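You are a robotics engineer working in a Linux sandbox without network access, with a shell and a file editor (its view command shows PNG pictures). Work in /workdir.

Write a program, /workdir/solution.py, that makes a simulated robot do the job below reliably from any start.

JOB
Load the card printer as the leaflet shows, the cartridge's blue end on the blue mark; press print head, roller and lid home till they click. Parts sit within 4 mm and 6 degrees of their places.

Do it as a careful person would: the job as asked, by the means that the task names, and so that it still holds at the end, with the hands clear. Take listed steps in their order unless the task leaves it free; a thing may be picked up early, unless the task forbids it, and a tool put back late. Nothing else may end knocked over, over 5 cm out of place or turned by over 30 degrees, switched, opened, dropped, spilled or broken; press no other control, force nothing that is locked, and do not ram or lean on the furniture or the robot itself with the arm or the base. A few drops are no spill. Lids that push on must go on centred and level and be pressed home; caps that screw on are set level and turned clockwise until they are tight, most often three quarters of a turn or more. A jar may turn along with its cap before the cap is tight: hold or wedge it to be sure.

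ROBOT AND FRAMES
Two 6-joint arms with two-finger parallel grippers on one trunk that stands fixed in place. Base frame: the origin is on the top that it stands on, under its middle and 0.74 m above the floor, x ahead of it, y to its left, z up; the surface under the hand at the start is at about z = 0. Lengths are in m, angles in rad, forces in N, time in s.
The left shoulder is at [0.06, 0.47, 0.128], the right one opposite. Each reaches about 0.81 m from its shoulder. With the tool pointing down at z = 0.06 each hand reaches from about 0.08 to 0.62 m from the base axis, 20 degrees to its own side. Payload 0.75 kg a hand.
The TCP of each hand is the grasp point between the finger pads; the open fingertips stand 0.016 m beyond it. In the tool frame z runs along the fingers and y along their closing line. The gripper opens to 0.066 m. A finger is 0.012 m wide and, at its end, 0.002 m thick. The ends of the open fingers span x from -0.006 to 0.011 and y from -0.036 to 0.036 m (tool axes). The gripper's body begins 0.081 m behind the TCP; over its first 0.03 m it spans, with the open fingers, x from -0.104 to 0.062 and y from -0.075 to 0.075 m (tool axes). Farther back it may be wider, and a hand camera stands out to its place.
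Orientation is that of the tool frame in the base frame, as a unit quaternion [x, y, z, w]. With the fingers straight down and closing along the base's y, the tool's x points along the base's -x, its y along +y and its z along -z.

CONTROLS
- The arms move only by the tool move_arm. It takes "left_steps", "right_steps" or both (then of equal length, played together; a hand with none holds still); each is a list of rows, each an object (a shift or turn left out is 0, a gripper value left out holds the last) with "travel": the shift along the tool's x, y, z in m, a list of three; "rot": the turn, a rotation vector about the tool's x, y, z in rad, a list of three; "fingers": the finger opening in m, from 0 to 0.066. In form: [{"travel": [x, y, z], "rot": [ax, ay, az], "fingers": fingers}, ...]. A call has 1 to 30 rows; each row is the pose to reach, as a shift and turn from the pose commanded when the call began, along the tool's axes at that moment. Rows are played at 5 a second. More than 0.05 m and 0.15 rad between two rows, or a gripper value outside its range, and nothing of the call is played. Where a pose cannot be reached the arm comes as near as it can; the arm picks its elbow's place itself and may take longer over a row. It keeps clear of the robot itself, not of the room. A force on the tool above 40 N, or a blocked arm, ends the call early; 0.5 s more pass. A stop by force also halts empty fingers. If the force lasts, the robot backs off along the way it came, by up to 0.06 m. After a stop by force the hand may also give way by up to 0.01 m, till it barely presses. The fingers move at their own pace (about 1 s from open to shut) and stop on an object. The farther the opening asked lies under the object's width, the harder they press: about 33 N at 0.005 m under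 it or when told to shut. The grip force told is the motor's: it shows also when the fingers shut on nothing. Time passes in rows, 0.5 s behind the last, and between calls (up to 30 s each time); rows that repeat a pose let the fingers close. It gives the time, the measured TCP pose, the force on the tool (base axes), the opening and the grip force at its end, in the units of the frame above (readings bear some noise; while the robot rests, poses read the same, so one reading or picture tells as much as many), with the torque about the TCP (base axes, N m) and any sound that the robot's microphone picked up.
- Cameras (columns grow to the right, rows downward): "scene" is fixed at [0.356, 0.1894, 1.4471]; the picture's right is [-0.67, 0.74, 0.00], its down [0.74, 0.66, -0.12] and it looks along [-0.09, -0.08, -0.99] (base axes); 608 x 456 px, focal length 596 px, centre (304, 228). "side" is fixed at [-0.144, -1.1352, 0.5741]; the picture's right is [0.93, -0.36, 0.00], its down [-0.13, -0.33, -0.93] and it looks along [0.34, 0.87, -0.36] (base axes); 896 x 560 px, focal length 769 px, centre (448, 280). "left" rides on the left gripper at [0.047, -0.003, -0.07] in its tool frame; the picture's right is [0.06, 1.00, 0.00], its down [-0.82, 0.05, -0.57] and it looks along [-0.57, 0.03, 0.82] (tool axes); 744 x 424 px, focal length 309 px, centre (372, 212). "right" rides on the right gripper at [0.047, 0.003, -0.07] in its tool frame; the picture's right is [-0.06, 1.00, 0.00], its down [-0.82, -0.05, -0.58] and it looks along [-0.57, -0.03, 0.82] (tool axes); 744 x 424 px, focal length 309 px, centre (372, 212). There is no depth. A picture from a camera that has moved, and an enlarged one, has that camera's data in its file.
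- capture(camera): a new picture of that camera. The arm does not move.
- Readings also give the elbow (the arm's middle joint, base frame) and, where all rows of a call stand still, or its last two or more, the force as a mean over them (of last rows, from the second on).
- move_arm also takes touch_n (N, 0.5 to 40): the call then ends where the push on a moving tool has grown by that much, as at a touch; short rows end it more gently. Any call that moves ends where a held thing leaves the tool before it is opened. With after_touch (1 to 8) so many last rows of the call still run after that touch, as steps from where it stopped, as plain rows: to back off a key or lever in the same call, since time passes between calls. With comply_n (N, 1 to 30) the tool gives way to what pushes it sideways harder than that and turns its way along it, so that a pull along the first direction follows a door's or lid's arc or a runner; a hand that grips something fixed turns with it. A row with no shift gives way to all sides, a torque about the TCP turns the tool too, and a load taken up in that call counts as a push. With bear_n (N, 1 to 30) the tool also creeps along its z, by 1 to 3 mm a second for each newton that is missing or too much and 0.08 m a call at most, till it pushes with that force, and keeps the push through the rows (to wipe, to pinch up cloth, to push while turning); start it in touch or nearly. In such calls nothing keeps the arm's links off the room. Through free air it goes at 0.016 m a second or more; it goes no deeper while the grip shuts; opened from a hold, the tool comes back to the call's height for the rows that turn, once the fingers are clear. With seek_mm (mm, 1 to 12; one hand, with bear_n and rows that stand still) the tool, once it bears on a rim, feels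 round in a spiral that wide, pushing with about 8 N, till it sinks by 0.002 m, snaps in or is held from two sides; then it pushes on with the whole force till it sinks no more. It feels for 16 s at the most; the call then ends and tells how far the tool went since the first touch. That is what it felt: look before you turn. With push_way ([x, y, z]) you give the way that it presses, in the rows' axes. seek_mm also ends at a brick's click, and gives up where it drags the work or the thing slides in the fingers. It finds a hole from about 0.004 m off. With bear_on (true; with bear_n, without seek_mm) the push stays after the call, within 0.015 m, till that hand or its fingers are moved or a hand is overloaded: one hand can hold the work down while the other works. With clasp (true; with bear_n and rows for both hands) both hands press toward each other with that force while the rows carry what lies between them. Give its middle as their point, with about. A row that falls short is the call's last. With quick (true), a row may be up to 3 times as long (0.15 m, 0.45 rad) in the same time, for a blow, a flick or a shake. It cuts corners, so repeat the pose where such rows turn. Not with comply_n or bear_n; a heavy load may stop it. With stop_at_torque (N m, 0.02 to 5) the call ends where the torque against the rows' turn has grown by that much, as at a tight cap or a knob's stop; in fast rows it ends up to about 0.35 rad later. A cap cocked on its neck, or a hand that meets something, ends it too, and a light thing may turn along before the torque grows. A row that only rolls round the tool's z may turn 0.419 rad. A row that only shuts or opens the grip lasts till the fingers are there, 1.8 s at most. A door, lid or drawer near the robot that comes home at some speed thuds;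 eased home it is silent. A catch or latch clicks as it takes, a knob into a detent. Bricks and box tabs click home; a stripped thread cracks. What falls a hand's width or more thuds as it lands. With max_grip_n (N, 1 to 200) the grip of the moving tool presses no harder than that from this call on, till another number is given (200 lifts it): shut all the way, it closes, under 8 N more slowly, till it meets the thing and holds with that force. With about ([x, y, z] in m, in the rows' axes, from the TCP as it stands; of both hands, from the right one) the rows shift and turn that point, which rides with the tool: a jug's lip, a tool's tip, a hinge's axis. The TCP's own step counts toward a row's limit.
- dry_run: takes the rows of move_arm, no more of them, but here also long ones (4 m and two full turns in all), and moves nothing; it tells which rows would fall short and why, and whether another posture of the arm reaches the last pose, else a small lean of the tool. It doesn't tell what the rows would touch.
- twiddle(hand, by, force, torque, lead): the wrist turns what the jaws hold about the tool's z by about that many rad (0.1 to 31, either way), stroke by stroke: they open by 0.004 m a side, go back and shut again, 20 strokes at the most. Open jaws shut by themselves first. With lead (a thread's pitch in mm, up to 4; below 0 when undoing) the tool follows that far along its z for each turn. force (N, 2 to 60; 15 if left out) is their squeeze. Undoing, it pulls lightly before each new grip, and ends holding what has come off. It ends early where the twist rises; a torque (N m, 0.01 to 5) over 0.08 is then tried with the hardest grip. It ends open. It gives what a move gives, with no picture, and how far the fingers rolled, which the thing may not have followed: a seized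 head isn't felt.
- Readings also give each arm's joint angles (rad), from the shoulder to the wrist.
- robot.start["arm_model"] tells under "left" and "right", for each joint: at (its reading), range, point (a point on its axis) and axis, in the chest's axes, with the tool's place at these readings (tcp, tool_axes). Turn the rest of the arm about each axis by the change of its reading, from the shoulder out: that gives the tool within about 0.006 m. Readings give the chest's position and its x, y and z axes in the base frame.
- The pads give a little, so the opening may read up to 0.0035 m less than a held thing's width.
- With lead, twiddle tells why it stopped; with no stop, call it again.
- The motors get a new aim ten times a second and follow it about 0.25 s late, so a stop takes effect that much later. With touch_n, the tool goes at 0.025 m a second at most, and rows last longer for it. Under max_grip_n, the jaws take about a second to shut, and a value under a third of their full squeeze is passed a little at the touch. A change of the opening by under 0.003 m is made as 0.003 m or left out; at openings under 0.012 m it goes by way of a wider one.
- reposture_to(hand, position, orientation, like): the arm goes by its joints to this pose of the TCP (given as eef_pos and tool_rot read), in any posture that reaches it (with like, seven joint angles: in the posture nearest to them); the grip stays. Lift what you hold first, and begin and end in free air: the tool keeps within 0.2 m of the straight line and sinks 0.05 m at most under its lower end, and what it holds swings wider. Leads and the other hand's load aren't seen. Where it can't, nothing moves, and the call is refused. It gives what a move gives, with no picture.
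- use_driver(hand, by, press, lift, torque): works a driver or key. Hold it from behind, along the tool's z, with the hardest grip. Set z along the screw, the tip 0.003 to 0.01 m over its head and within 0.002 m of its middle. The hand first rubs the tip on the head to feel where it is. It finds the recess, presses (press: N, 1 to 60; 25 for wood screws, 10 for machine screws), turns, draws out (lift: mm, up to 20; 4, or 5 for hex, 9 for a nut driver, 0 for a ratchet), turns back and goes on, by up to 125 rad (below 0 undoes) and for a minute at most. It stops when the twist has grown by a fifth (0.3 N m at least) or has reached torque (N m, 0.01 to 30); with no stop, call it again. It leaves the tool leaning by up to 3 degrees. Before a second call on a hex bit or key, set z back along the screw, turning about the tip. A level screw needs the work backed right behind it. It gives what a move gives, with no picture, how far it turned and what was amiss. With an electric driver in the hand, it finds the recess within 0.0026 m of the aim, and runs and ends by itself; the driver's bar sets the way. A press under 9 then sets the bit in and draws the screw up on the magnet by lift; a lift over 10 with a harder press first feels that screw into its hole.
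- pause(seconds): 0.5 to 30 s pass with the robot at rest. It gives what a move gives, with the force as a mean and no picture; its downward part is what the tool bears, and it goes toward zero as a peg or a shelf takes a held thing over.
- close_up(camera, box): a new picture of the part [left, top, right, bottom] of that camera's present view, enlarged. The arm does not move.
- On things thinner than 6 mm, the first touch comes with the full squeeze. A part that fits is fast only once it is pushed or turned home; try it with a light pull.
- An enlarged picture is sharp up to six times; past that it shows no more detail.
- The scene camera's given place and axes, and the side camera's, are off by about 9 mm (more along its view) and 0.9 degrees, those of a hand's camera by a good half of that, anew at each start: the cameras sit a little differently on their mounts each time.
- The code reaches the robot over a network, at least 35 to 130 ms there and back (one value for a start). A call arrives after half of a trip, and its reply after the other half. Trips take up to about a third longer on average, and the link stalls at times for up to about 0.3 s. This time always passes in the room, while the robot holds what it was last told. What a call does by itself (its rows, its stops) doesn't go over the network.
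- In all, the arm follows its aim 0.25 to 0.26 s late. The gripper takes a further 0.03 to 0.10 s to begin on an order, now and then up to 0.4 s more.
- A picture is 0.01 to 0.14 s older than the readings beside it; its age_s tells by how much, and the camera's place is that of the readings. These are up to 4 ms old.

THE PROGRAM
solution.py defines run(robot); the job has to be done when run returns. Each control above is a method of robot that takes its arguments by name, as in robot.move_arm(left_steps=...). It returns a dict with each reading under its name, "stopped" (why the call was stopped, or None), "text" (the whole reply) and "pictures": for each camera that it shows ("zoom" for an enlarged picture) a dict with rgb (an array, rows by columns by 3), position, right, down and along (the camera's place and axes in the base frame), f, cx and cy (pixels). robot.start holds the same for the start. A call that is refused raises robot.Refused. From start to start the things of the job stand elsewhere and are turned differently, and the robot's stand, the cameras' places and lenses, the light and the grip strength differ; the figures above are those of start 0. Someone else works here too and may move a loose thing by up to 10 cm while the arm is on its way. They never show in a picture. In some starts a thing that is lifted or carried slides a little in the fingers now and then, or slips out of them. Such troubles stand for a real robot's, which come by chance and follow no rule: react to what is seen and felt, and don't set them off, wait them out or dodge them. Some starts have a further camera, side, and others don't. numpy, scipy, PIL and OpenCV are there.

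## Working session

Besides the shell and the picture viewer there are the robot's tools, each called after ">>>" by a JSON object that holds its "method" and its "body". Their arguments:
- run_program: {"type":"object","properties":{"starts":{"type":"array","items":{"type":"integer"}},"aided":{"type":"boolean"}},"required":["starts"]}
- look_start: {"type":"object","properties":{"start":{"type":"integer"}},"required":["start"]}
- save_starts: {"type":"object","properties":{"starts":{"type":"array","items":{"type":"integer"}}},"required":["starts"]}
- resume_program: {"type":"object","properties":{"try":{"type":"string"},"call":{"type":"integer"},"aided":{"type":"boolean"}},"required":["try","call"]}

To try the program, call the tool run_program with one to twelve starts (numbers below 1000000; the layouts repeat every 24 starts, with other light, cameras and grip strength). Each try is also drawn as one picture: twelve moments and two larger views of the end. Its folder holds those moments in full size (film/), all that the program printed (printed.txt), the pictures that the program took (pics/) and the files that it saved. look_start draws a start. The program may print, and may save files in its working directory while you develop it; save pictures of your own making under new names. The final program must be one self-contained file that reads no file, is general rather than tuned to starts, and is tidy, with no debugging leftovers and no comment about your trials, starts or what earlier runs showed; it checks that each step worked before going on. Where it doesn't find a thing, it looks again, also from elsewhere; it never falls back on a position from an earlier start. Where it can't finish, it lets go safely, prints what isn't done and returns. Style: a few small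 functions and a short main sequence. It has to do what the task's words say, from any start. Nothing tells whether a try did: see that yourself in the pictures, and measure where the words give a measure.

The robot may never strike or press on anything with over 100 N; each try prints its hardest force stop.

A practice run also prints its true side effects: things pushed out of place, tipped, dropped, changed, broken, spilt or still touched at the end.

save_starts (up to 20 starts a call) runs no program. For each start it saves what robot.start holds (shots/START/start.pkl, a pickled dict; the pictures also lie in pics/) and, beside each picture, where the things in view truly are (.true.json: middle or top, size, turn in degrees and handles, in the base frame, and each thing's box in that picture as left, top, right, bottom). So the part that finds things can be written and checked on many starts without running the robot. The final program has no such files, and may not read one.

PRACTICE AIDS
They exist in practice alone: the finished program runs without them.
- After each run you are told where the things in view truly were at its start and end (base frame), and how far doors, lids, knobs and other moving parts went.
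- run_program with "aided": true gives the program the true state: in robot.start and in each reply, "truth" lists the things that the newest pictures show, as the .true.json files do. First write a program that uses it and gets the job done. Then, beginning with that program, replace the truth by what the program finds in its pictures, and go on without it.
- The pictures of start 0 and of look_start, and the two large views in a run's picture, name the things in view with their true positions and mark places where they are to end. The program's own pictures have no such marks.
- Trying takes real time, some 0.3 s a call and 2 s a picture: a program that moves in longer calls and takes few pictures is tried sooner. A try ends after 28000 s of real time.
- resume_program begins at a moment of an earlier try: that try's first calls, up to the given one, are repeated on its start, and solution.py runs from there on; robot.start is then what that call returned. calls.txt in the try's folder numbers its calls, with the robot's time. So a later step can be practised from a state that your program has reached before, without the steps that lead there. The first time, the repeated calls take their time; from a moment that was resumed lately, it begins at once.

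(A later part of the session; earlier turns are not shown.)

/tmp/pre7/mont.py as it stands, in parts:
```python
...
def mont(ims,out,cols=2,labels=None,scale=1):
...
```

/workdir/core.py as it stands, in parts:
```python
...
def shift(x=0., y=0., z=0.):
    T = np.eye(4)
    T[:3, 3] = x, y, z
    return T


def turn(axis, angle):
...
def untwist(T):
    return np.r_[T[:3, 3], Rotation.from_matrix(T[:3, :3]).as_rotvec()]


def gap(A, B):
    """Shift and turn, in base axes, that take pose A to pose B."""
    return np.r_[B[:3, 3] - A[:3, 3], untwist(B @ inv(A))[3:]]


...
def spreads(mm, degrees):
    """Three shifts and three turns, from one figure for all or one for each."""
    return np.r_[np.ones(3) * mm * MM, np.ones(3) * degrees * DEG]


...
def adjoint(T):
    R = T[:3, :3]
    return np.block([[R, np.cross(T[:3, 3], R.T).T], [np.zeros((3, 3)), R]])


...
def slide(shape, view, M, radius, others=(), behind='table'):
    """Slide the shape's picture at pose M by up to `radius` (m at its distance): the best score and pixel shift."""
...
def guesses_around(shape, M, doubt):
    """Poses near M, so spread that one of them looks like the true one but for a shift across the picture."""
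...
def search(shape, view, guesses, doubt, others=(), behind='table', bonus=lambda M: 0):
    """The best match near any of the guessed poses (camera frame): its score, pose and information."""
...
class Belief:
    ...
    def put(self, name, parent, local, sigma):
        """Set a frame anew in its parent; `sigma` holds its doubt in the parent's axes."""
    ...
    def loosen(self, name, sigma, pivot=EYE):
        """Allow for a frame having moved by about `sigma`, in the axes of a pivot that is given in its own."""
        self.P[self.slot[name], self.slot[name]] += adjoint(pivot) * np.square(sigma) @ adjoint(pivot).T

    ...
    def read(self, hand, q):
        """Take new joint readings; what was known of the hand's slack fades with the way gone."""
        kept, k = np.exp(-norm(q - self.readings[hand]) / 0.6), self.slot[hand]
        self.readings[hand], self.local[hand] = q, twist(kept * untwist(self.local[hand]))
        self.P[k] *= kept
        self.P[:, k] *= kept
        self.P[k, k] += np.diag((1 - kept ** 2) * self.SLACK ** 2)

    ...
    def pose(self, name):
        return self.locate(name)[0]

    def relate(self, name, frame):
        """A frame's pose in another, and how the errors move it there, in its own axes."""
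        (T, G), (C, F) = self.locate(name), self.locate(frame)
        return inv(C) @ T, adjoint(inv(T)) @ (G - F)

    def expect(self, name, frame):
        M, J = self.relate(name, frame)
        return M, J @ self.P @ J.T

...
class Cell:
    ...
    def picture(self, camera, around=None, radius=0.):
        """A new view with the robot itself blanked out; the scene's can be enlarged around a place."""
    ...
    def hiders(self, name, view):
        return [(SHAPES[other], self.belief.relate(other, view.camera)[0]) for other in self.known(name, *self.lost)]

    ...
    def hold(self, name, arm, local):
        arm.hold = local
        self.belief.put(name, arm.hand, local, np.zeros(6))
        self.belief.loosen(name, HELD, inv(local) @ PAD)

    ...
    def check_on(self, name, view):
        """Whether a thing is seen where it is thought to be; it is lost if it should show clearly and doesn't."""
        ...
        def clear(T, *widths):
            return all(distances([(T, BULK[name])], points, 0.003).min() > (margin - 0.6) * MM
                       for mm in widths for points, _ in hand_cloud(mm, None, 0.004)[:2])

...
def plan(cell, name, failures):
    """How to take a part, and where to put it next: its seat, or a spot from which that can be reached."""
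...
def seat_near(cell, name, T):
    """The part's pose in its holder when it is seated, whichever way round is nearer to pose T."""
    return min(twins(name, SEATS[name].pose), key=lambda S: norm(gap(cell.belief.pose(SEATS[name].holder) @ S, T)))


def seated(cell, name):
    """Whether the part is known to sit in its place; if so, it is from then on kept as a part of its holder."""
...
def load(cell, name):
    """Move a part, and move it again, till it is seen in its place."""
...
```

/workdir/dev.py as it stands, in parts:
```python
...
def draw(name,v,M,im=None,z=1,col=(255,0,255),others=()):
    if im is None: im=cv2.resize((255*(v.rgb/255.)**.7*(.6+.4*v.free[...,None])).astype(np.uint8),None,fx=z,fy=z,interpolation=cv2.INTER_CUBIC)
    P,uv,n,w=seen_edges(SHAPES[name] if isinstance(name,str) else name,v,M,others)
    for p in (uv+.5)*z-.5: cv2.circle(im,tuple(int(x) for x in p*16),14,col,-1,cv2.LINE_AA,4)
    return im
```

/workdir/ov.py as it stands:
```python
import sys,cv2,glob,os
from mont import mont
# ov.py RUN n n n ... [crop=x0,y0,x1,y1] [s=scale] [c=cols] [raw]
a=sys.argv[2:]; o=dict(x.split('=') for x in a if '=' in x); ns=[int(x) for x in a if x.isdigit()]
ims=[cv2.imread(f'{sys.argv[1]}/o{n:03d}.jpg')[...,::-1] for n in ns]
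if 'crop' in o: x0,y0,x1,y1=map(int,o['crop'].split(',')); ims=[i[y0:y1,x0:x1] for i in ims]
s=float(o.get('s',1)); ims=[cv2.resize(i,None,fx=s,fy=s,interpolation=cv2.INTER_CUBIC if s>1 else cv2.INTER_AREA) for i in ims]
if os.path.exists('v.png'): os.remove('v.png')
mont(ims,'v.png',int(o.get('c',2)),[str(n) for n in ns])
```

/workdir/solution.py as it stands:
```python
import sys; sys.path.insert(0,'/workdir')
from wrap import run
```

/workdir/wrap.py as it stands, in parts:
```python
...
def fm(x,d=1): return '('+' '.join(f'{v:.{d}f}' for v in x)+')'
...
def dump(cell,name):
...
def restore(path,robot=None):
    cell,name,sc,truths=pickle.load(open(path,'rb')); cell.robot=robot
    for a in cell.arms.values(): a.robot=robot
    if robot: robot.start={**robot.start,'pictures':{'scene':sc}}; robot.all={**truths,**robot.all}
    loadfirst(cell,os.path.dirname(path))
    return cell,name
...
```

```bash
cd /workdir; cp core.py solution.py; grep -n "STATE\|PLAN\|SEATED" runs/030_start21/trace.txt | sed -n 1,60p; cat runs/028_start21/pics/320_right.json; grep -n -A32 "PLAN hopper" runs/030_start21/trace.txt | cut -c1-200; cat d3.py | head -30
```

```text
7:[32] STATE
8:[32] PLAN head left 29  lean 0>0 (0.12 0.16) > (0.17 0.24) tilt 90 t=58.1
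28:[55] STATE
29:[55] PLAN head left 28  lean 40>50 (0.17 0.24) > (0.13 0.20) tilt 0 t=114.1
48:[79] STATE
49:[79] PLAN head left 12  lean 0>0 (0.13 0.20) > seat t=165.6
77:[107] SEATED head t=217.2
78:[107] STATE
79:[107] PLAN roller left 28  lean 40>50 (0.00 0.26) > (0.13 0.24) tilt 0 t=217.2
98:[131] STATE
99:[131] PLAN roller left 28  lean 20>20 (0.13 0.24) > seat t=268.4
126:[161] SEATED roller t=327.0
127:[161] STATE
128:[161] PLAN cartridge left 12  lean 10>10 (0.35 0.21) > seat t=327.0
137:[170] STATE
141:[172] STATE
146:[178] PLAN cartridge left 12  lean 10>10 (0.32 0.26) > seat t=398.9
169:[205] SEATED cartridge t=509.1
170:[205] STATE
171:[205] PLAN lid right 12  lean 10>10 (0.36 -0.39) > seat t=509.1
199:[239] SEATED lid t=590.0
200:[239] STATE
201:[239] PLAN hopper right 3  lean 10>10 (0.18 -0.34) > seat t=590.0
224:[264] SEATED hopper t=636.6
225:[264] STATE
226:[264] PLAN pack left 54  lean 10>10 (0.22 0.35) > (0.13 0.20) tilt 0 t=636.6
245:[286] STATE
246:[286] PLAN pack right 54  lean 30>30 (0.13 0.20) > (0.37 -0.44) tilt 0 t=680.0
265:[311] STATE
266:[311] PLAN pack right 54  lean 0>0 (0.37 -0.44) > seat t=748.7
292:[338] SEATED pack t=810.1
293:[338] STATE
294:[338] PLAN weight left 12  lean 40>40 (0.44 0.34) > seat t=810.1
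322:[371] SEATED weight t=906.2
{"position": [0.2125, -0.2156, 0.2458], "right": [0.0681, 0.9966, -0.047], "down": [0.845, -0.0325, 0.5338], "along": [0.5305, -0.0761, -0.8443], "f": 309.2, "cx": 372.0, "cy": 212.0, "age_s": 0.041}201:[239] PLAN hopper right 3  lean 10>10 (0.18 -0.34) > seat t=590.0
202-[240]   grip 66 -> 66.0 0.1N
203-[242]  look66 right pri63/1 hop58/7 
204-[244]  look67 right pri77/7 hop55/3  err (-1 -1 -0) tilt 0/0
205-[244] PICK_UP
206-[245]   grip 21 -> 20.7 0.1N
207-[247]  look68 right hop54/15 
208-[248]   settle (-1.2 -0.5 -0.8 0.1 0.1 0.1) 1 calls
209-[250]   grip 0 -> 2.3 19.5N
210-[251] INSERT
211-[252]  look69 right H:hop55/8  inhand (-2.0 0.2 -1.9 -1.4 -0.7 -0.1) ERR (0 -0 -1) tilt 1/2
212-[254]  look70 right H:hop50/5  inhand (-1.8 -0.2 -3.3 0.4 -0.7 0.1) off (-1.1 -2.2 63.1 -2.2 0.3 0.3) true (-1 -3 61) 90 2 ERR (0 -1 -1) tilt 2/2
213-[256]  look71 right H:hop51/7  inhand (-2.6 -0.1 1.0 0.8 0.6 0.1) off (-1.3 0.2 16.3 -0.6 1.2 -0.1) true (0 -1 13) 90 1 ERR (1 -0 -3) tilt 1/1
214-[257]   settle (0.2 -0.0 0.4 -0.0 -0.0 0.2) 1 calls
215-[258]  look72 right H:hop52/6  inhand (-2.5 -0.1 0.8 0.7 0.6 0.1) off (0.2 0.0 15.9 -0.1 -0.1 0.1) true (0 -2 13) 90 0 ERR (0 -1 -2) tilt 0/0
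216-[258]   line_up -> None off (0.2 0.0 15.9 -0.1 -0.1 0.1)
217-[259]   touch push 0.0 lag (0.1 0.4 3.8 0.2 -0.1 0.1) F (-1 1 9)
218-[260]  look73 right H:hop52/9  inhand (-2.5 -0.2 1.2 1.0 0.3 0.1) off (-0.1 0.6 2.0 -0.1 -0.4 0.0) true (0 -1 -1) 90 0 ERR (1 -0 -2) tilt 0/0
219-[260]   sinks_to -> True off (-0.1 0.6 2.0 -0.1 -0.4 0.0)
220-[260] LET_GO
221-[261]   touch push 0.0 lag (-0.0 0.1 2.4 0.5 -0.1 -0.0) F (0 1 -3)
222-[262]   grip 21 -> 21.3 0.1N
223-[264]  look74 right hop56/0 
224-[264] SEATED hopper t=636.6
225-[264] STATE
226-[264] PLAN pack left 54  lean 10>10 (0.22 0.35) > (0.13 0.20) tilt 0 t=636.6
227-[266]   grip 66 -> 66.0 0.1N
228-[268]  look75 left pac86/2 wei64/1  err (0 0 -1) tilt 0/0
229-[268] PICK_UP
230-[268]   grip 66 -> 66.0 0.0N
231-[270]  look76 left pac79/0 
232-[271]   settle (-0.5 0.4 -1.5 0.4 0.3 0.2) 1 calls
233-[273]   grip 0 -> 53.7 19.0N
# discovery benchmark on seen.pkl views: d3.py RUNGLOB [name] [k]
from t5 import *
import glob
def unpack(p): return View(p['cam'],cv2.imdecode(p['png'],1),p['f'],p['centre'],p['up'],p['table'],cv2.imdecode(p['free'],0))
def loadfirst(c,run):
    if not os.path.exists(run+'/first.pkl'): return None
    d=pickle.load(open(run+'/first.pkl','rb')); c.overview=unpack(d['view']); c.clutter=d.get('clutter',np.zeros(c.overview.free.shape)).astype(np.float32); return d['pose']
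def terr(n,T,t):
    c=apply(T,np.array([0,0,t['size'][2]/2])); return f'err {(np.array(t["centre"])-c)*1e3//1} tilt {t["tilt"]}/{np.arccos(np.clip(T[2,2],-1,1))/DEG:.0f}'
def mkcell(d,run=''):
    c=Cell(Fake(ST)); P=loadfirst(c,run)
    if P is not None: c.belief.put('scene camera',None,P,spreads(1,.1))
    for n,T in d['poses'].items(): c.belief.put(n,None,T,spreads(1,1))
    c.lost=set(d['lost']); c.belief.put(d['view']['cam'],None,d['C'],spreads(1,.1)); c.dropped[d['name']]=[]
    return c
ST=pickle.load(open('/workdir/shots/0/start.pkl','rb'))
if __name__=='__main__':
  ims=[]
  for f in sorted(glob.glob(f'runs/{sys.argv[1]}/seen.pkl')):
    groups={}
    for d in pickle.load(open(f,'rb')):
        t=d['true']
        if t and (len(sys.argv)<3 or d['name'] in sys.argv[2:]):
            p=apply(inv(d['C']),np.array(t['centre'])); uv=np.array(d['view']['centre'])+d['view']['f']*p[:2]/p[2]; h,w=2*np.array(d['view']['centre'])[::-1]
            v=unpack(d['view'])
            if p[2]>0 and v.shows(uv) and (d['view']['cam'][0]!='s' or norm(d['spot'][:2]-t['centre'][:2])<.04):
                groups.setdefault((d['name'],tuple(np.round(t['centre'],2))),{}).setdefault(d['k'],d)
    for (n,_),G in groups.items():
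        earlier=[]; last=[]
        for k,d in list(G.items())[:3]:
```

```bash
cd /workdir; cat > rp1.py <<'E'
# replay of run 028 start 21's hopper pictures
from wrap import *
import wrap, glob
class Pics:
    def __init__(s,run): s.run=run; s.start=pickle.load(open('shots/21/start.pkl','rb')); s.n=0; s.t=0; s.raw={}; s.truth={}; s.all={}
    def capture(s,camera):
        f=glob.glob(f'{s.run}/pics/{s.n:03d}_*.png')[0]; d=json.load(open(f[:-3]+'json')); d['rgb']=cv2.imread(f)[...,::-1].copy()
        return {'pictures':{camera:d}}
R=wrap.R=Pics('/workdir/runs/028_start21'); wrap.F=sys.stdout; wrap.CFG.clear()
c,name=restore('/workdir/runs/030_start21/state_239.pkl'); c.robot=R; wrap.C=c
os.makedirs('runs/rp',exist_ok=True); os.chdir('runs/rp'); arm=c.arms['right']; b=c.belief
def look(n,w,*a):
    R.n=n; arm.width=w; return c.look('right',*a)
def rel(): print('   hopper off seat',fm(gap(b.pose('printer')@seat_near(c,'hopper',b.pose('hopper')),b.pose('hopper'))*U))
move=core.plan(c,'hopper',[])
look(306,.066); b.loosen('hopper',spreads((3,3,.7),(.3,.3,2))); look(309,.066,'hopper'); look(312,.021)
c.hold('hopper',arm,inv(move.grasp.tool))
for n in (318,320,322,325,327,329,331,333,337,339,342,344,346,348,350,352,354): look(n,.0023)
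b.put('hopper','printer',seat_near(c,'hopper',b.pose('hopper')),spreads(1.5,2))
pickle.dump(b,open('b358.pkl','wb'))
look(358,.021); rel(); print(seated(c,'hopper'))
look(406,.066); rel(); look(408,.066); rel()
E
OMP_NUM_THREADS=1 python3 rp1.py | cut -c1-180; python3 ov.py runs/rp 3 4 5 7 8 10 12 20 21 23 c=3 s=.66
```

```text
[0] PLAN hopper right 3  lean 10>10 (0.18 -0.34) > seat t=0
[306]  look1 right lea77/0 
[309]  look2 right pri61/6 hop!20/6 lea82/1 
[312]  look3 right  
[318]  look4 right H:hop39/1  inhand (-0.0 0.0 0.0 -0.0 -0.0 0.0)
[320]  look5 right H:hop39/1  inhand (-0.0 0.0 0.0 -0.0 -0.0 0.0) off (-1.1 -2.1 61.5 -1.9 -6.7 0.6)
[322]  look6 right H:hop47/5  inhand (-1.1 -0.4 0.2 -0.5 0.7 0.0) off (0.6 -1.6 20.6 0.4 -5.2 0.1)
[325]  look7 right H:hop48/5  inhand (-1.4 -0.3 0.7 -0.5 0.2 -0.0) off (1.7 -0.7 14.3 0.8 -5.7 0.1)
[327]  look8 right H:hop48/3  inhand (-3.0 -0.4 0.1 -0.2 -0.1 -0.4) off (7.8 0.1 4.2 1.1 -6.5 0.2)
[329]  look9 right H:hop42/3  inhand (-4.2 -0.3 4.9 -0.3 -0.6 -0.1) off (6.7 1.1 0.4 2.0 -7.3 -1.3)
[331]  look10 right H:hop40/2  inhand (-4.4 -0.2 5.1 -0.2 -0.9 -0.3) off (5.6 1.4 0.5 2.1 -7.5 -1.1)
[333]  look11 right H:hop43/3  inhand (-4.6 0.1 5.3 -0.3 -1.2 -0.8) off (1.6 0.6 18.8 1.4 -7.2 -0.0)
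[337]  look12 right H:hop44/2  inhand (-4.5 0.1 5.3 -0.3 -1.2 -0.6) off (0.9 -0.1 9.0 0.9 -6.9 0.3)
[339]  look13 right H:hop43/6  inhand (-4.8 -0.3 7.5 -0.1 -0.8 0.0) off (1.8 1.0 -2.8 1.2 -6.7 -0.4)
[342]  look14 right H:hop43/2  inhand (-4.1 -0.3 4.7 -0.3 -0.5 0.0) off (2.0 1.3 0.2 1.7 -6.3 -0.8)
[344]  look15 right H:hop43/2  inhand (-4.2 -0.3 4.8 -0.2 -0.7 -0.1) off (2.8 1.4 -0.2 1.7 -6.7 -0.3)
[346]  look16 right H:hop42/1  inhand (-4.2 -0.1 4.7 -0.3 -0.7 -0.1) off (-0.6 -0.1 17.6 0.9 -6.1 -0.2)
[348]  look17 right H:hop45/3  inhand (-4.0 -0.3 4.5 -0.5 -0.2 0.6) off (0.1 -0.3 9.1 1.1 -5.5 -1.0)
[350]  look18 right H:hop42/5  inhand (-5.9 0.1 6.1 -0.2 -2.2 -0.4) off (-0.5 -0.3 5.3 0.8 -4.3 0.3)
[352]  look19 right H:hop42/4  inhand (-5.0 -0.1 5.8 -0.2 1.5 -0.1) off (-4.0 1.5 -2.5 1.0 -0.6 -0.1)
[354]  look20 right H:hop43/4  inhand (-5.0 -0.1 5.6 -0.0 1.4 -0.3) off (-3.7 1.8 -2.3 1.3 -0.9 0.3)
[358]  look21 right hop45/6 
   hopper off seat (-2.5 0.7 -0.7 -0.9 -0.5 -1.0)
True
[406]  look22 right pri71/6 lid42/1 wei65/0 lea75/0 
   hopper off seat (-2.5 0.7 -0.7 -0.9 -0.5 -1.0)
[408]  look23 right lid77/1 hop42/8 
   hopper off seat (-1.4 1.1 0.1 -0.7 0.1 -0.5)
```

View /workdir/v.png

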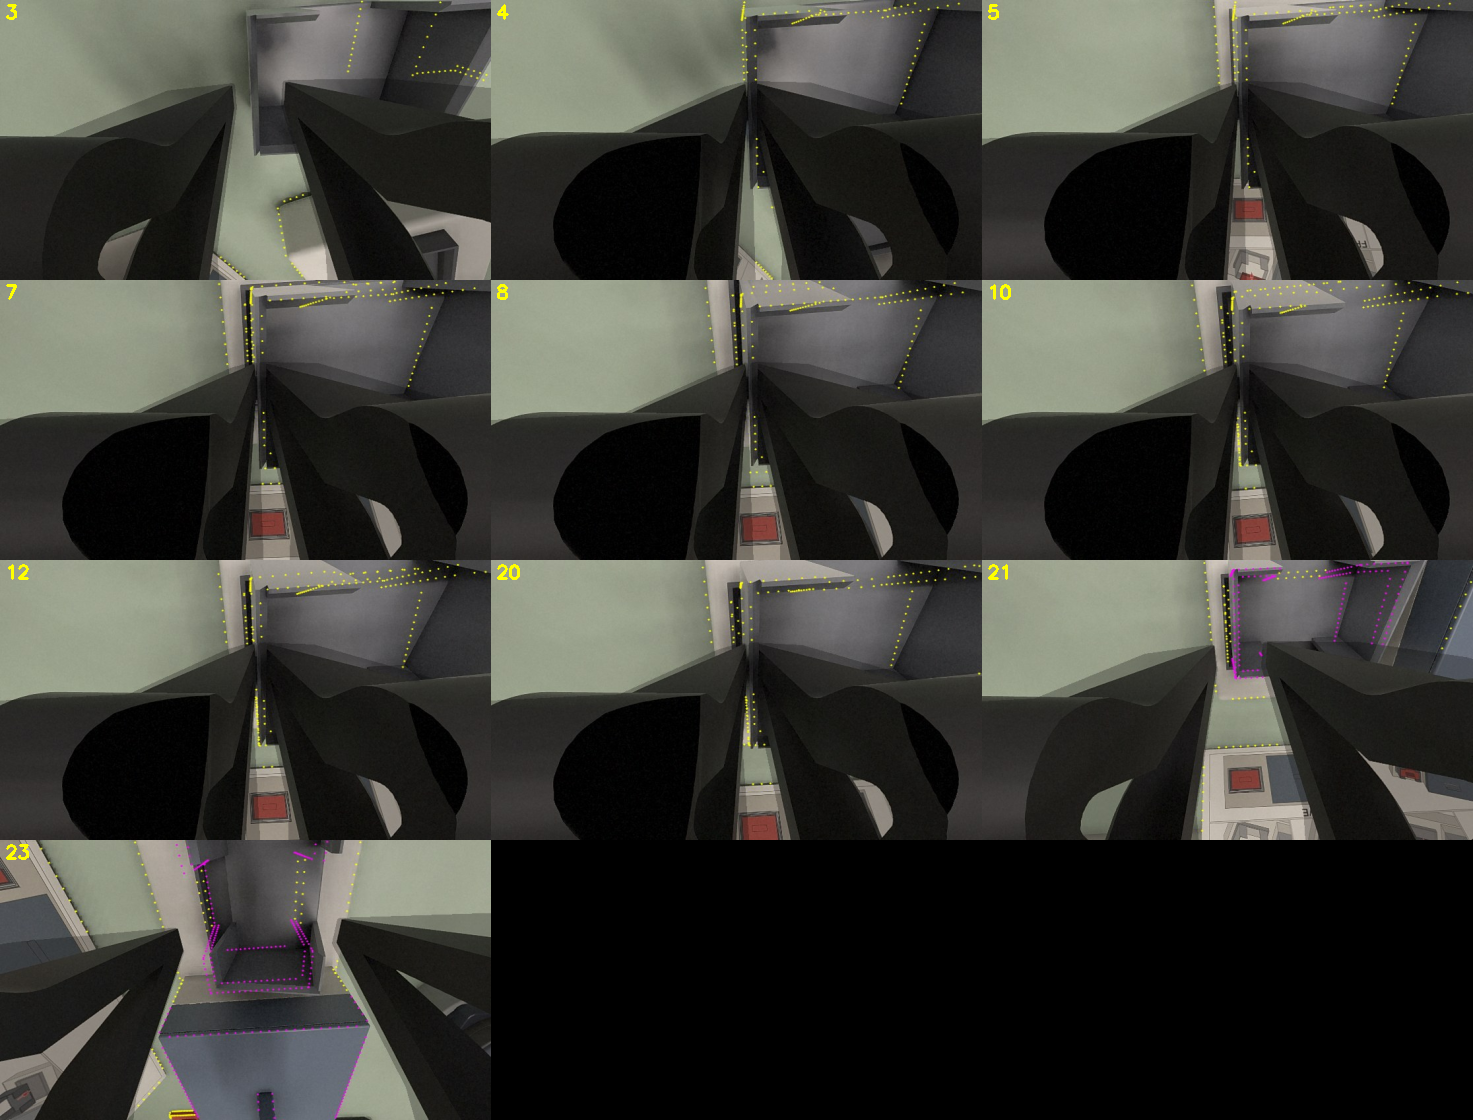

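```bash
cd /workdir; cat >> rp1.py <<'E'
ims=[]
for n,w in ((358,.021),(406,.066),(408,.066)):
    c.belief=b=pickle.load(open('b358.pkl','rb'))
    b.put('hopper','printer',seat_near(c,'hopper',b.pose('hopper')),spreads(.5,.5))
    R.n=n; arm.width=w; v=c.picture('right')
    for m in ('printer','lid'): c.check_on(m,v)
    M,doubt=b.expect('hopper',v.camera); sh=SHAPES['hopper']; H=c.hiders('hopper',v)
    for D in (3*doubt,doubt+np.diag(FALLEN**2),doubt+2*np.diag(FALLEN**2)):
        t=time.time(); G=guesses_around(sh,M,D); s,N,I=search(sh,v,G,D,H,None)
        print(n,len(G),f'{s:.2f}',fm(gap(b.pose('hopper'),b.pose(v.camera)@N)*U),f'{time.time()-t:.1f}s')
        ims.append(draw('hopper',v,N,None,1,others=H))
mont(ims,'/workdir/v.png',3,scale=.66)
E
OMP_NUM_THREADS=1 python3 rp1.py | tail -9
```

```text
358 1 0.45 (-3.9 1.0 -0.9 -0.9 -0.3 -1.0) 0.1s
358 33 0.46 (-7.6 0.2 -0.2 -1.8 3.1 -0.1) 0.3s
358 107 0.51 (-13.7 0.5 7.4 1.2 8.5 0.1) 0.8s
406 1 0.18 (1.9 0.5 0.0 -0.3 0.8 -0.7) 0.2s
406 33 0.40 (11.2 1.8 -11.4 -4.2 1.1 6.2) 0.2s
406 93 0.35 (14.5 -6.4 -10.0 -4.2 2.6 10.5) 0.5s
408 1 0.39 (0.0 1.5 -0.3 0.6 -0.1 0.0) 0.0s
408 33 0.47 (-1.7 2.7 6.8 -6.8 -1.0 -0.8) 0.2s
408 159 0.55 (-14.9 -0.7 7.1 0.2 11.2 -0.2) 1.0s
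```

View /workdir/v.png

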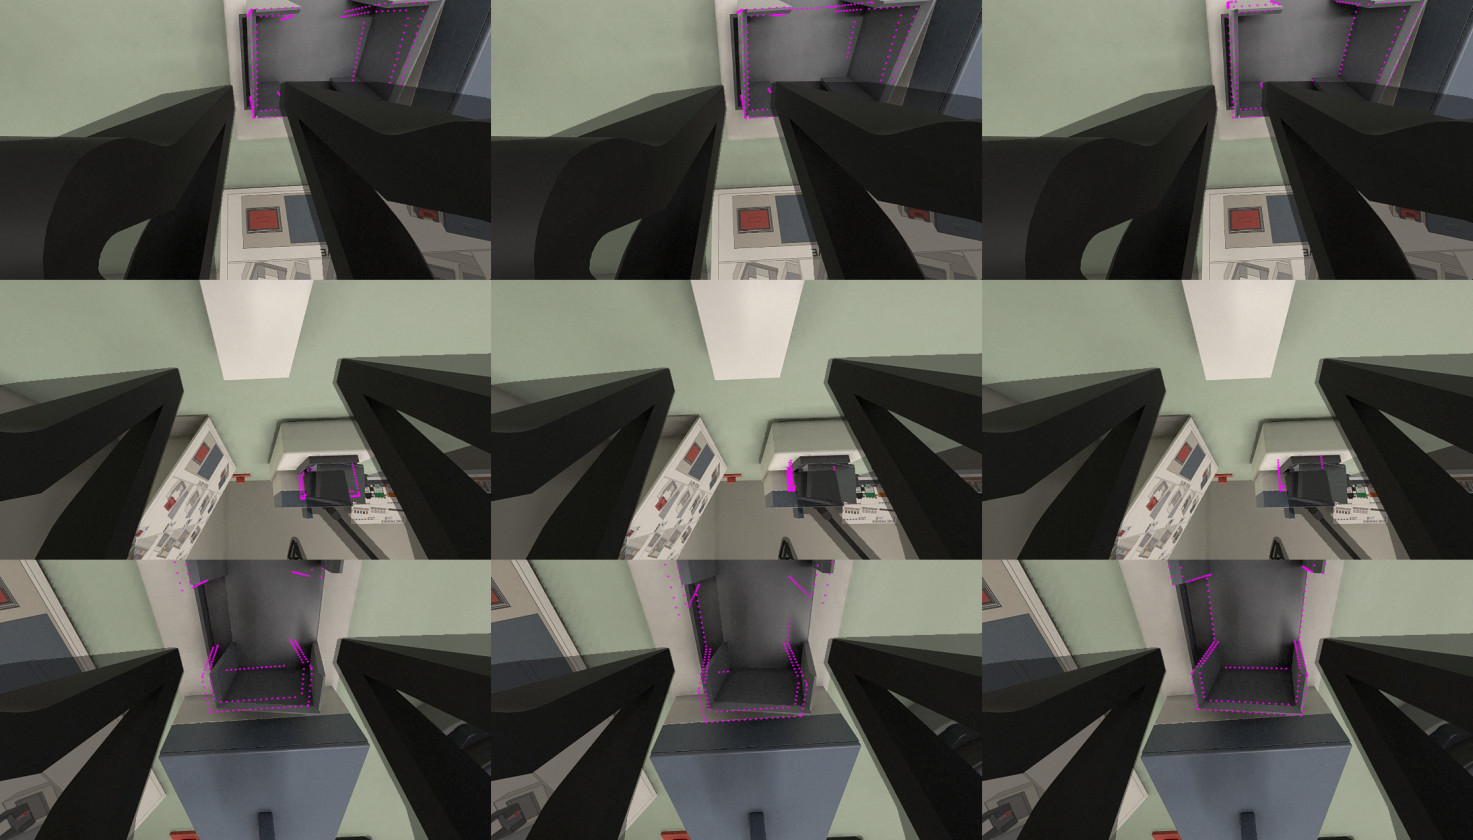

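```bash
cd /workdir; cat > rp2.py <<'E'
exec(open('rp1.py').read().split("c.hold('hopper'")[0])
hold=inv(move.grasp.tool); c.hold('hopper',arm,hold); ims=[]
for n in (318,320,322,325,327,329,331,337,339,348,352,354):
    R.n=n; arm.width=.0023; v=c.picture('right'); shape,part=SHAPES['hopper'],inv(PAD)@hold
    pads=b.relate('right',v.camera)[0]@PAD
    doubt = adjoint(inv(part)) * HELD ** 2 @ adjoint(inv(part)).T
    res=[]
    for x in range(-12,13,4):
      for z in range(-12,17,4):
        for d in range(-24,25,6):
            G=pads@shift(x*MM,0,z*MM)@turn(1,d*DEG)@part
            res.append((*slide(shape,v,G,3*MM,(),None),G))
    out=[]
    for _,by,G in sorted(res,key=lambda r:-r[0])[:40]+[(0,np.zeros(2),pads@part)]:
        s,M,_=search(shape,v,[G],doubt,(),None); out.append((s,M))
    z=out[-1]; out.sort(key=lambda r:-r[0])
    print(n,f'zero {z[0]:.2f}',*[f'{s:.2f}'+fm((untwist(inv(pads)@M@inv(part))*U)[[0,2,4]],0) for s,M in out[:6]])
    ims.append(draw('hopper',v,out[0][1]))
mont(ims,'/workdir/v.png',3,scale=.66)
E
OMP_NUM_THREADS=1 python3 rp2.py | tail -12
```

```text
[0] PLAN hopper right 3  lean 10>10 (0.18 -0.34) > seat t=0
[306]  look1 right lea77/0 
[309]  look2 right pri61/6 hop!20/6 lea82/1 
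[312]  look3 right  Traceback (most recent call last):
  File "/workdir/rp2.py", line 6, in <module>
    doubt = adjoint(inv(part)) * HELD ** 2 @ adjoint(inv(part)).T
                                 ~~~~~^^~~
TypeError: unsupported operand type(s) for ** or pow(): 'list' and 'int'
```

View /workdir/v.png

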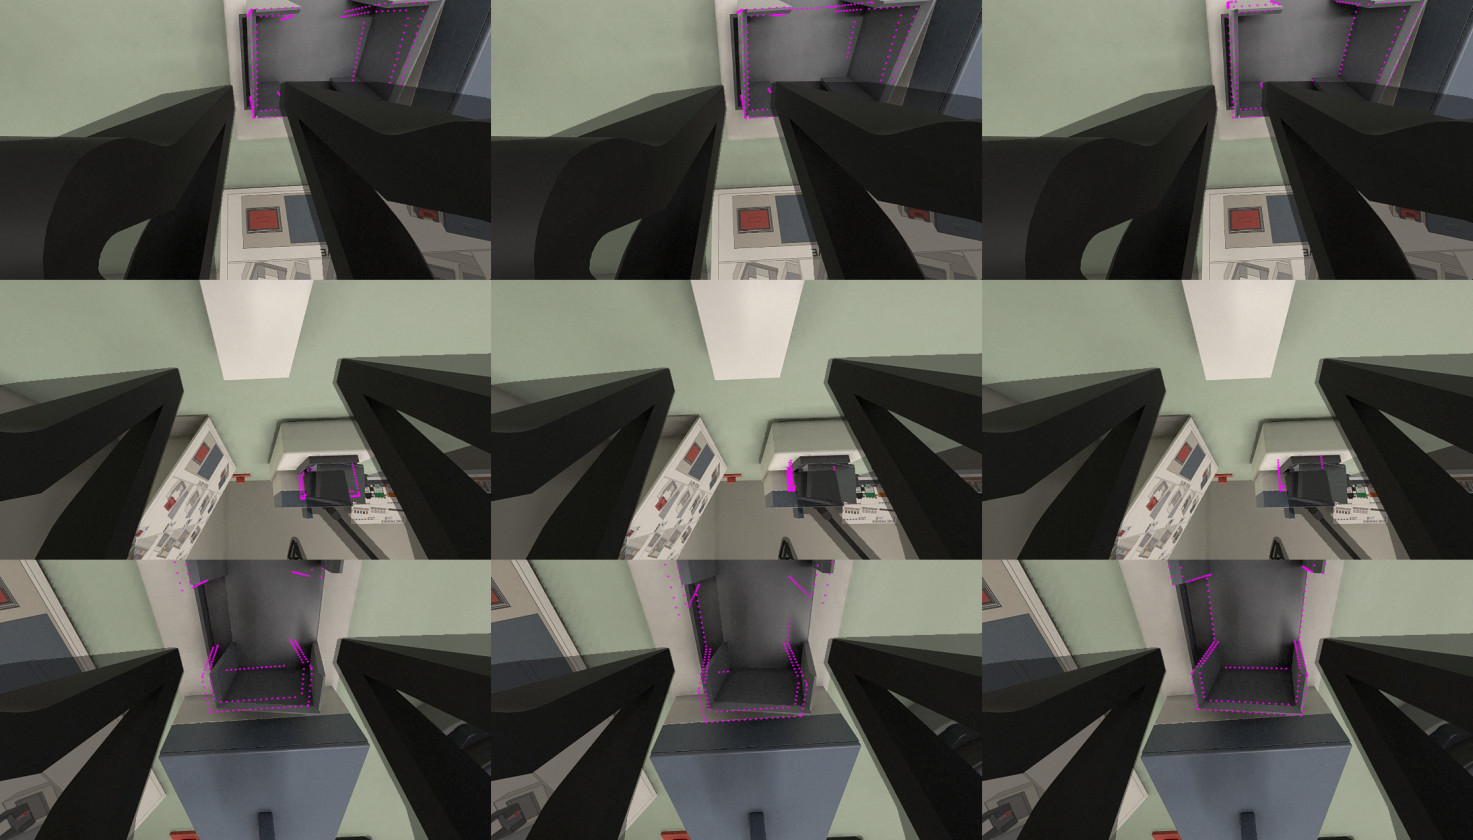

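```bash
cd /workdir; sed -i 's/\* HELD \*\* 2/* core.HELD ** 2/' rp2.py; OMP_NUM_THREADS=1 python3 rp2.py | tail -12
```

```text
318 zero 0.39 0.47(-5 1 9) 0.47(-5 1 9) 0.47(-5 3 9) 0.45(-4 -7 8) 0.45(-5 5 9) 0.45(-4 9 7)
320 zero 0.39 0.45(-1 -3 10) 0.45(-1 -3 10) 0.42(-2 -4 6) 0.42(-3 16 11) 0.42(-2 -2 6) 0.41(-3 12 11)
322 zero 0.47 0.51(-1 -3 9) 0.49(-1 -3 11) 0.48(-1 8 11) 0.48(-2 12 11) 0.48(-2 15 11) 0.47(-2 5 12)
325 zero 0.48 0.51(-1 -4 10) 0.50(-1 15 9) 0.49(-3 12 11) 0.49(-3 14 11) 0.48(-2 -3 10) 0.48(-2 8 10)
327 zero 0.47 0.47(-3 0 -0) 0.44(-9 8 6) 0.43(-10 0 7) 0.43(-11 9 6) 0.42(-10 4 6) 0.42(-10 8 9)
329 zero 0.42 0.42(-4 -0 -0) 0.41(-10 11 6) 0.40(-5 -7 3) 0.40(-11 17 6) 0.40(-6 -9 5) 0.40(-8 -0 6)
331 zero 0.42 0.42(-4 -1 -1) 0.40(-10 -12 7) 0.40(-6 -5 3) 0.40(-10 -8 7) 0.40(-11 -3 6) 0.40(-7 -7 5)
337 zero 0.45 0.45(-4 -1 -1) 0.44(-10 12 6) 0.44(-9 16 5) 0.44(-10 13 6) 0.43(-10 17 6) 0.42(-12 16 8)
339 zero 0.39 0.39(-3 -1 -2) 0.39(-8 -3 5) 0.39(-10 13 6) 0.39(-9 8 6) 0.39(-8 0 5) 0.39(-10 13 6)
348 zero 0.45 0.45(-4 -0 -0) 0.44(-9 8 6) 0.44(-9 8 6) 0.44(-10 11 6) 0.44(-10 12 6) 0.44(-9 16 5)
352 zero 0.37 0.41(-4 0 5) 0.41(-9 12 6) 0.39(-5 4 5) 0.39(-5 7 5) 0.39(-6 -4 7) 0.39(-5 12 5)
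354 zero 0.36 0.40(-9 -1 12) 0.39(-5 5 4) 0.39(-10 -1 13) 0.39(-7 5 8) 0.39(-7 5 7) 0.38(-6 13 6)
```

View /workdir/v.png

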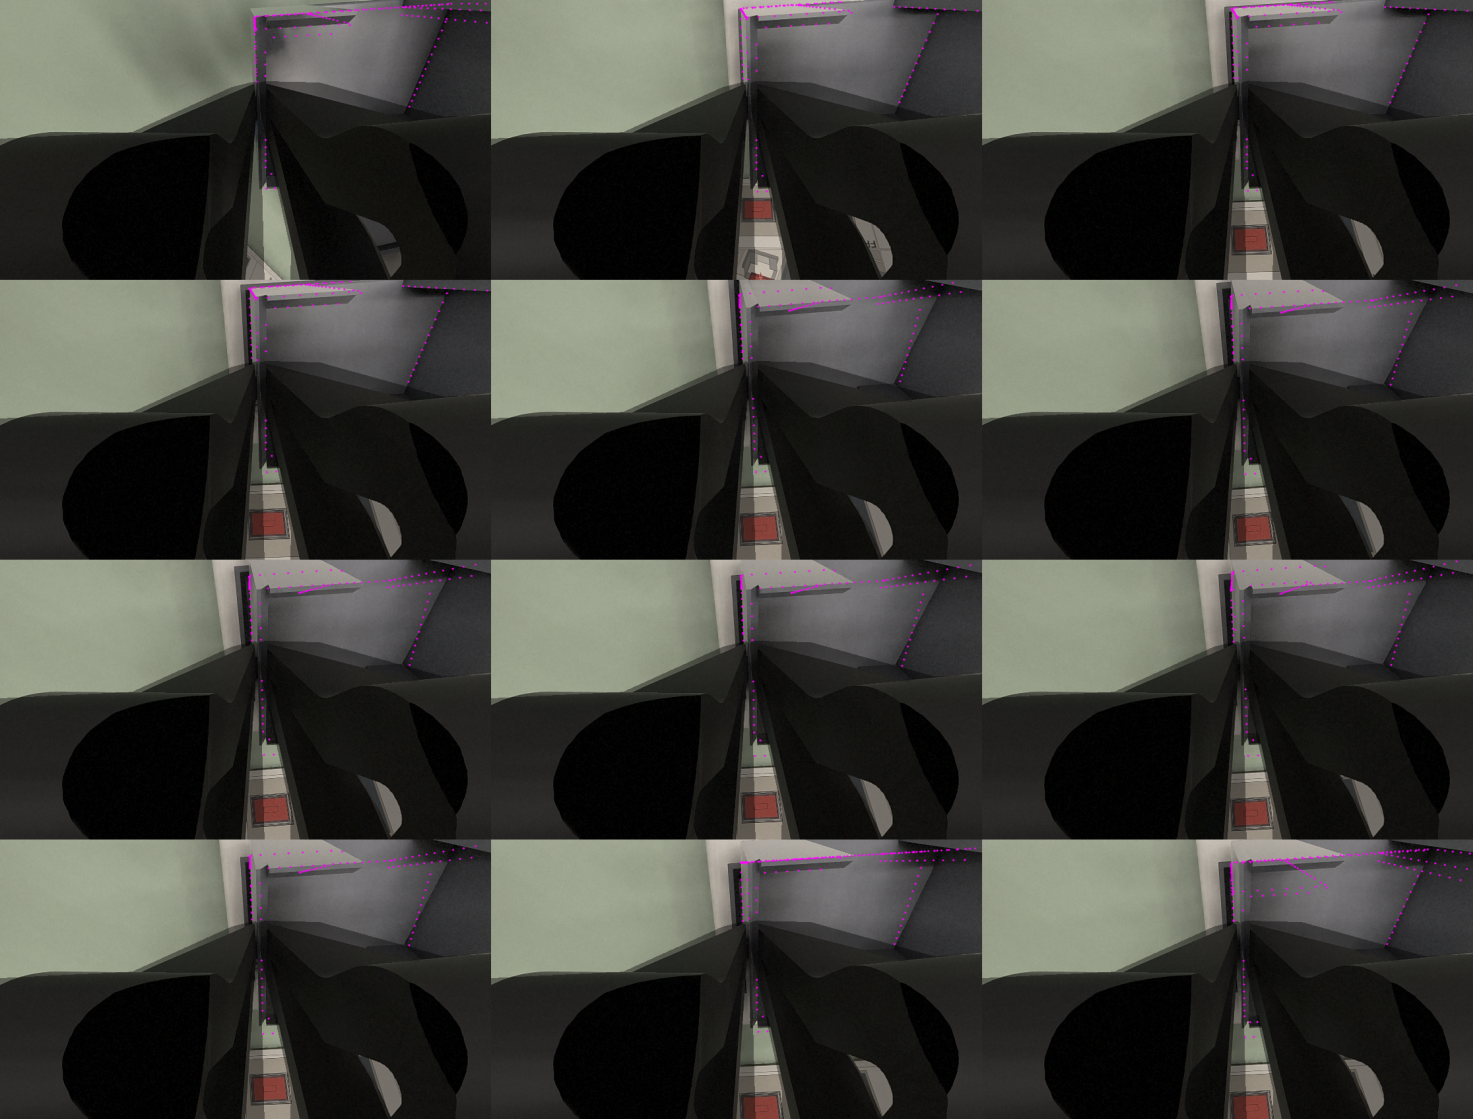

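```bash
cd /workdir; cat > rp3.py <<'E'
exec(open('rp1.py').read().split("c.hold('hopper'")[0])
hold=inv(move.grasp.tool); c.hold('hopper',arm,hold); ims=[]
for n,G in ((325,(0,0,0)),(325,(-1,-3,9)),(325,(0,0,-9)),(327,(0,0,20)),(327,(0,0,-12)),(327,(-2,0,-18))):
    R.n=n; arm.width=.0023; v=c.picture('right'); shape,part=SHAPES['hopper'],inv(PAD)@hold
    pads=b.relate('right',v.camera)[0]@PAD
    doubt = adjoint(inv(part)) * core.HELD ** 2 @ adjoint(inv(part)).T
    M=pads@shift(G[0]*MM,0,G[1]*MM)@turn(1,G[2]*DEG)@part
    s,N,_=search(shape,v,[M],doubt,(),None); print(n,G,f'{s:.2f}',fm(untwist(inv(pads)@N@inv(part))*U))
    ims.append(draw('hopper',v,N,draw('hopper',v,M,col=(255,255,0))))
mont(ims,'/workdir/v.png',2,scale=1)
E
OMP_NUM_THREADS=1 python3 rp3.py | tail -6
```

```text
325 (0, 0, 0) 0.48 (-1.9 -1.0 1.0 -0.7 0.2 -0.1)
325 (-1, -3, 9) 0.52 (-1.1 -0.2 -3.1 0.6 9.4 -0.1)
325 (0, 0, -9) 0.42 (1.1 -0.5 -1.0 0.0 -8.1 -0.5)
327 (0, 0, 20) 0.51 (-1.2 -0.3 0.7 1.1 18.9 -0.1)
327 (0, 0, -12) 0.43 (0.8 -1.3 0.7 -0.4 -12.5 -0.3)
327 (-2, 0, -18) 0.40 (-3.1 -1.1 0.2 -0.4 -18.9 -0.6)
```

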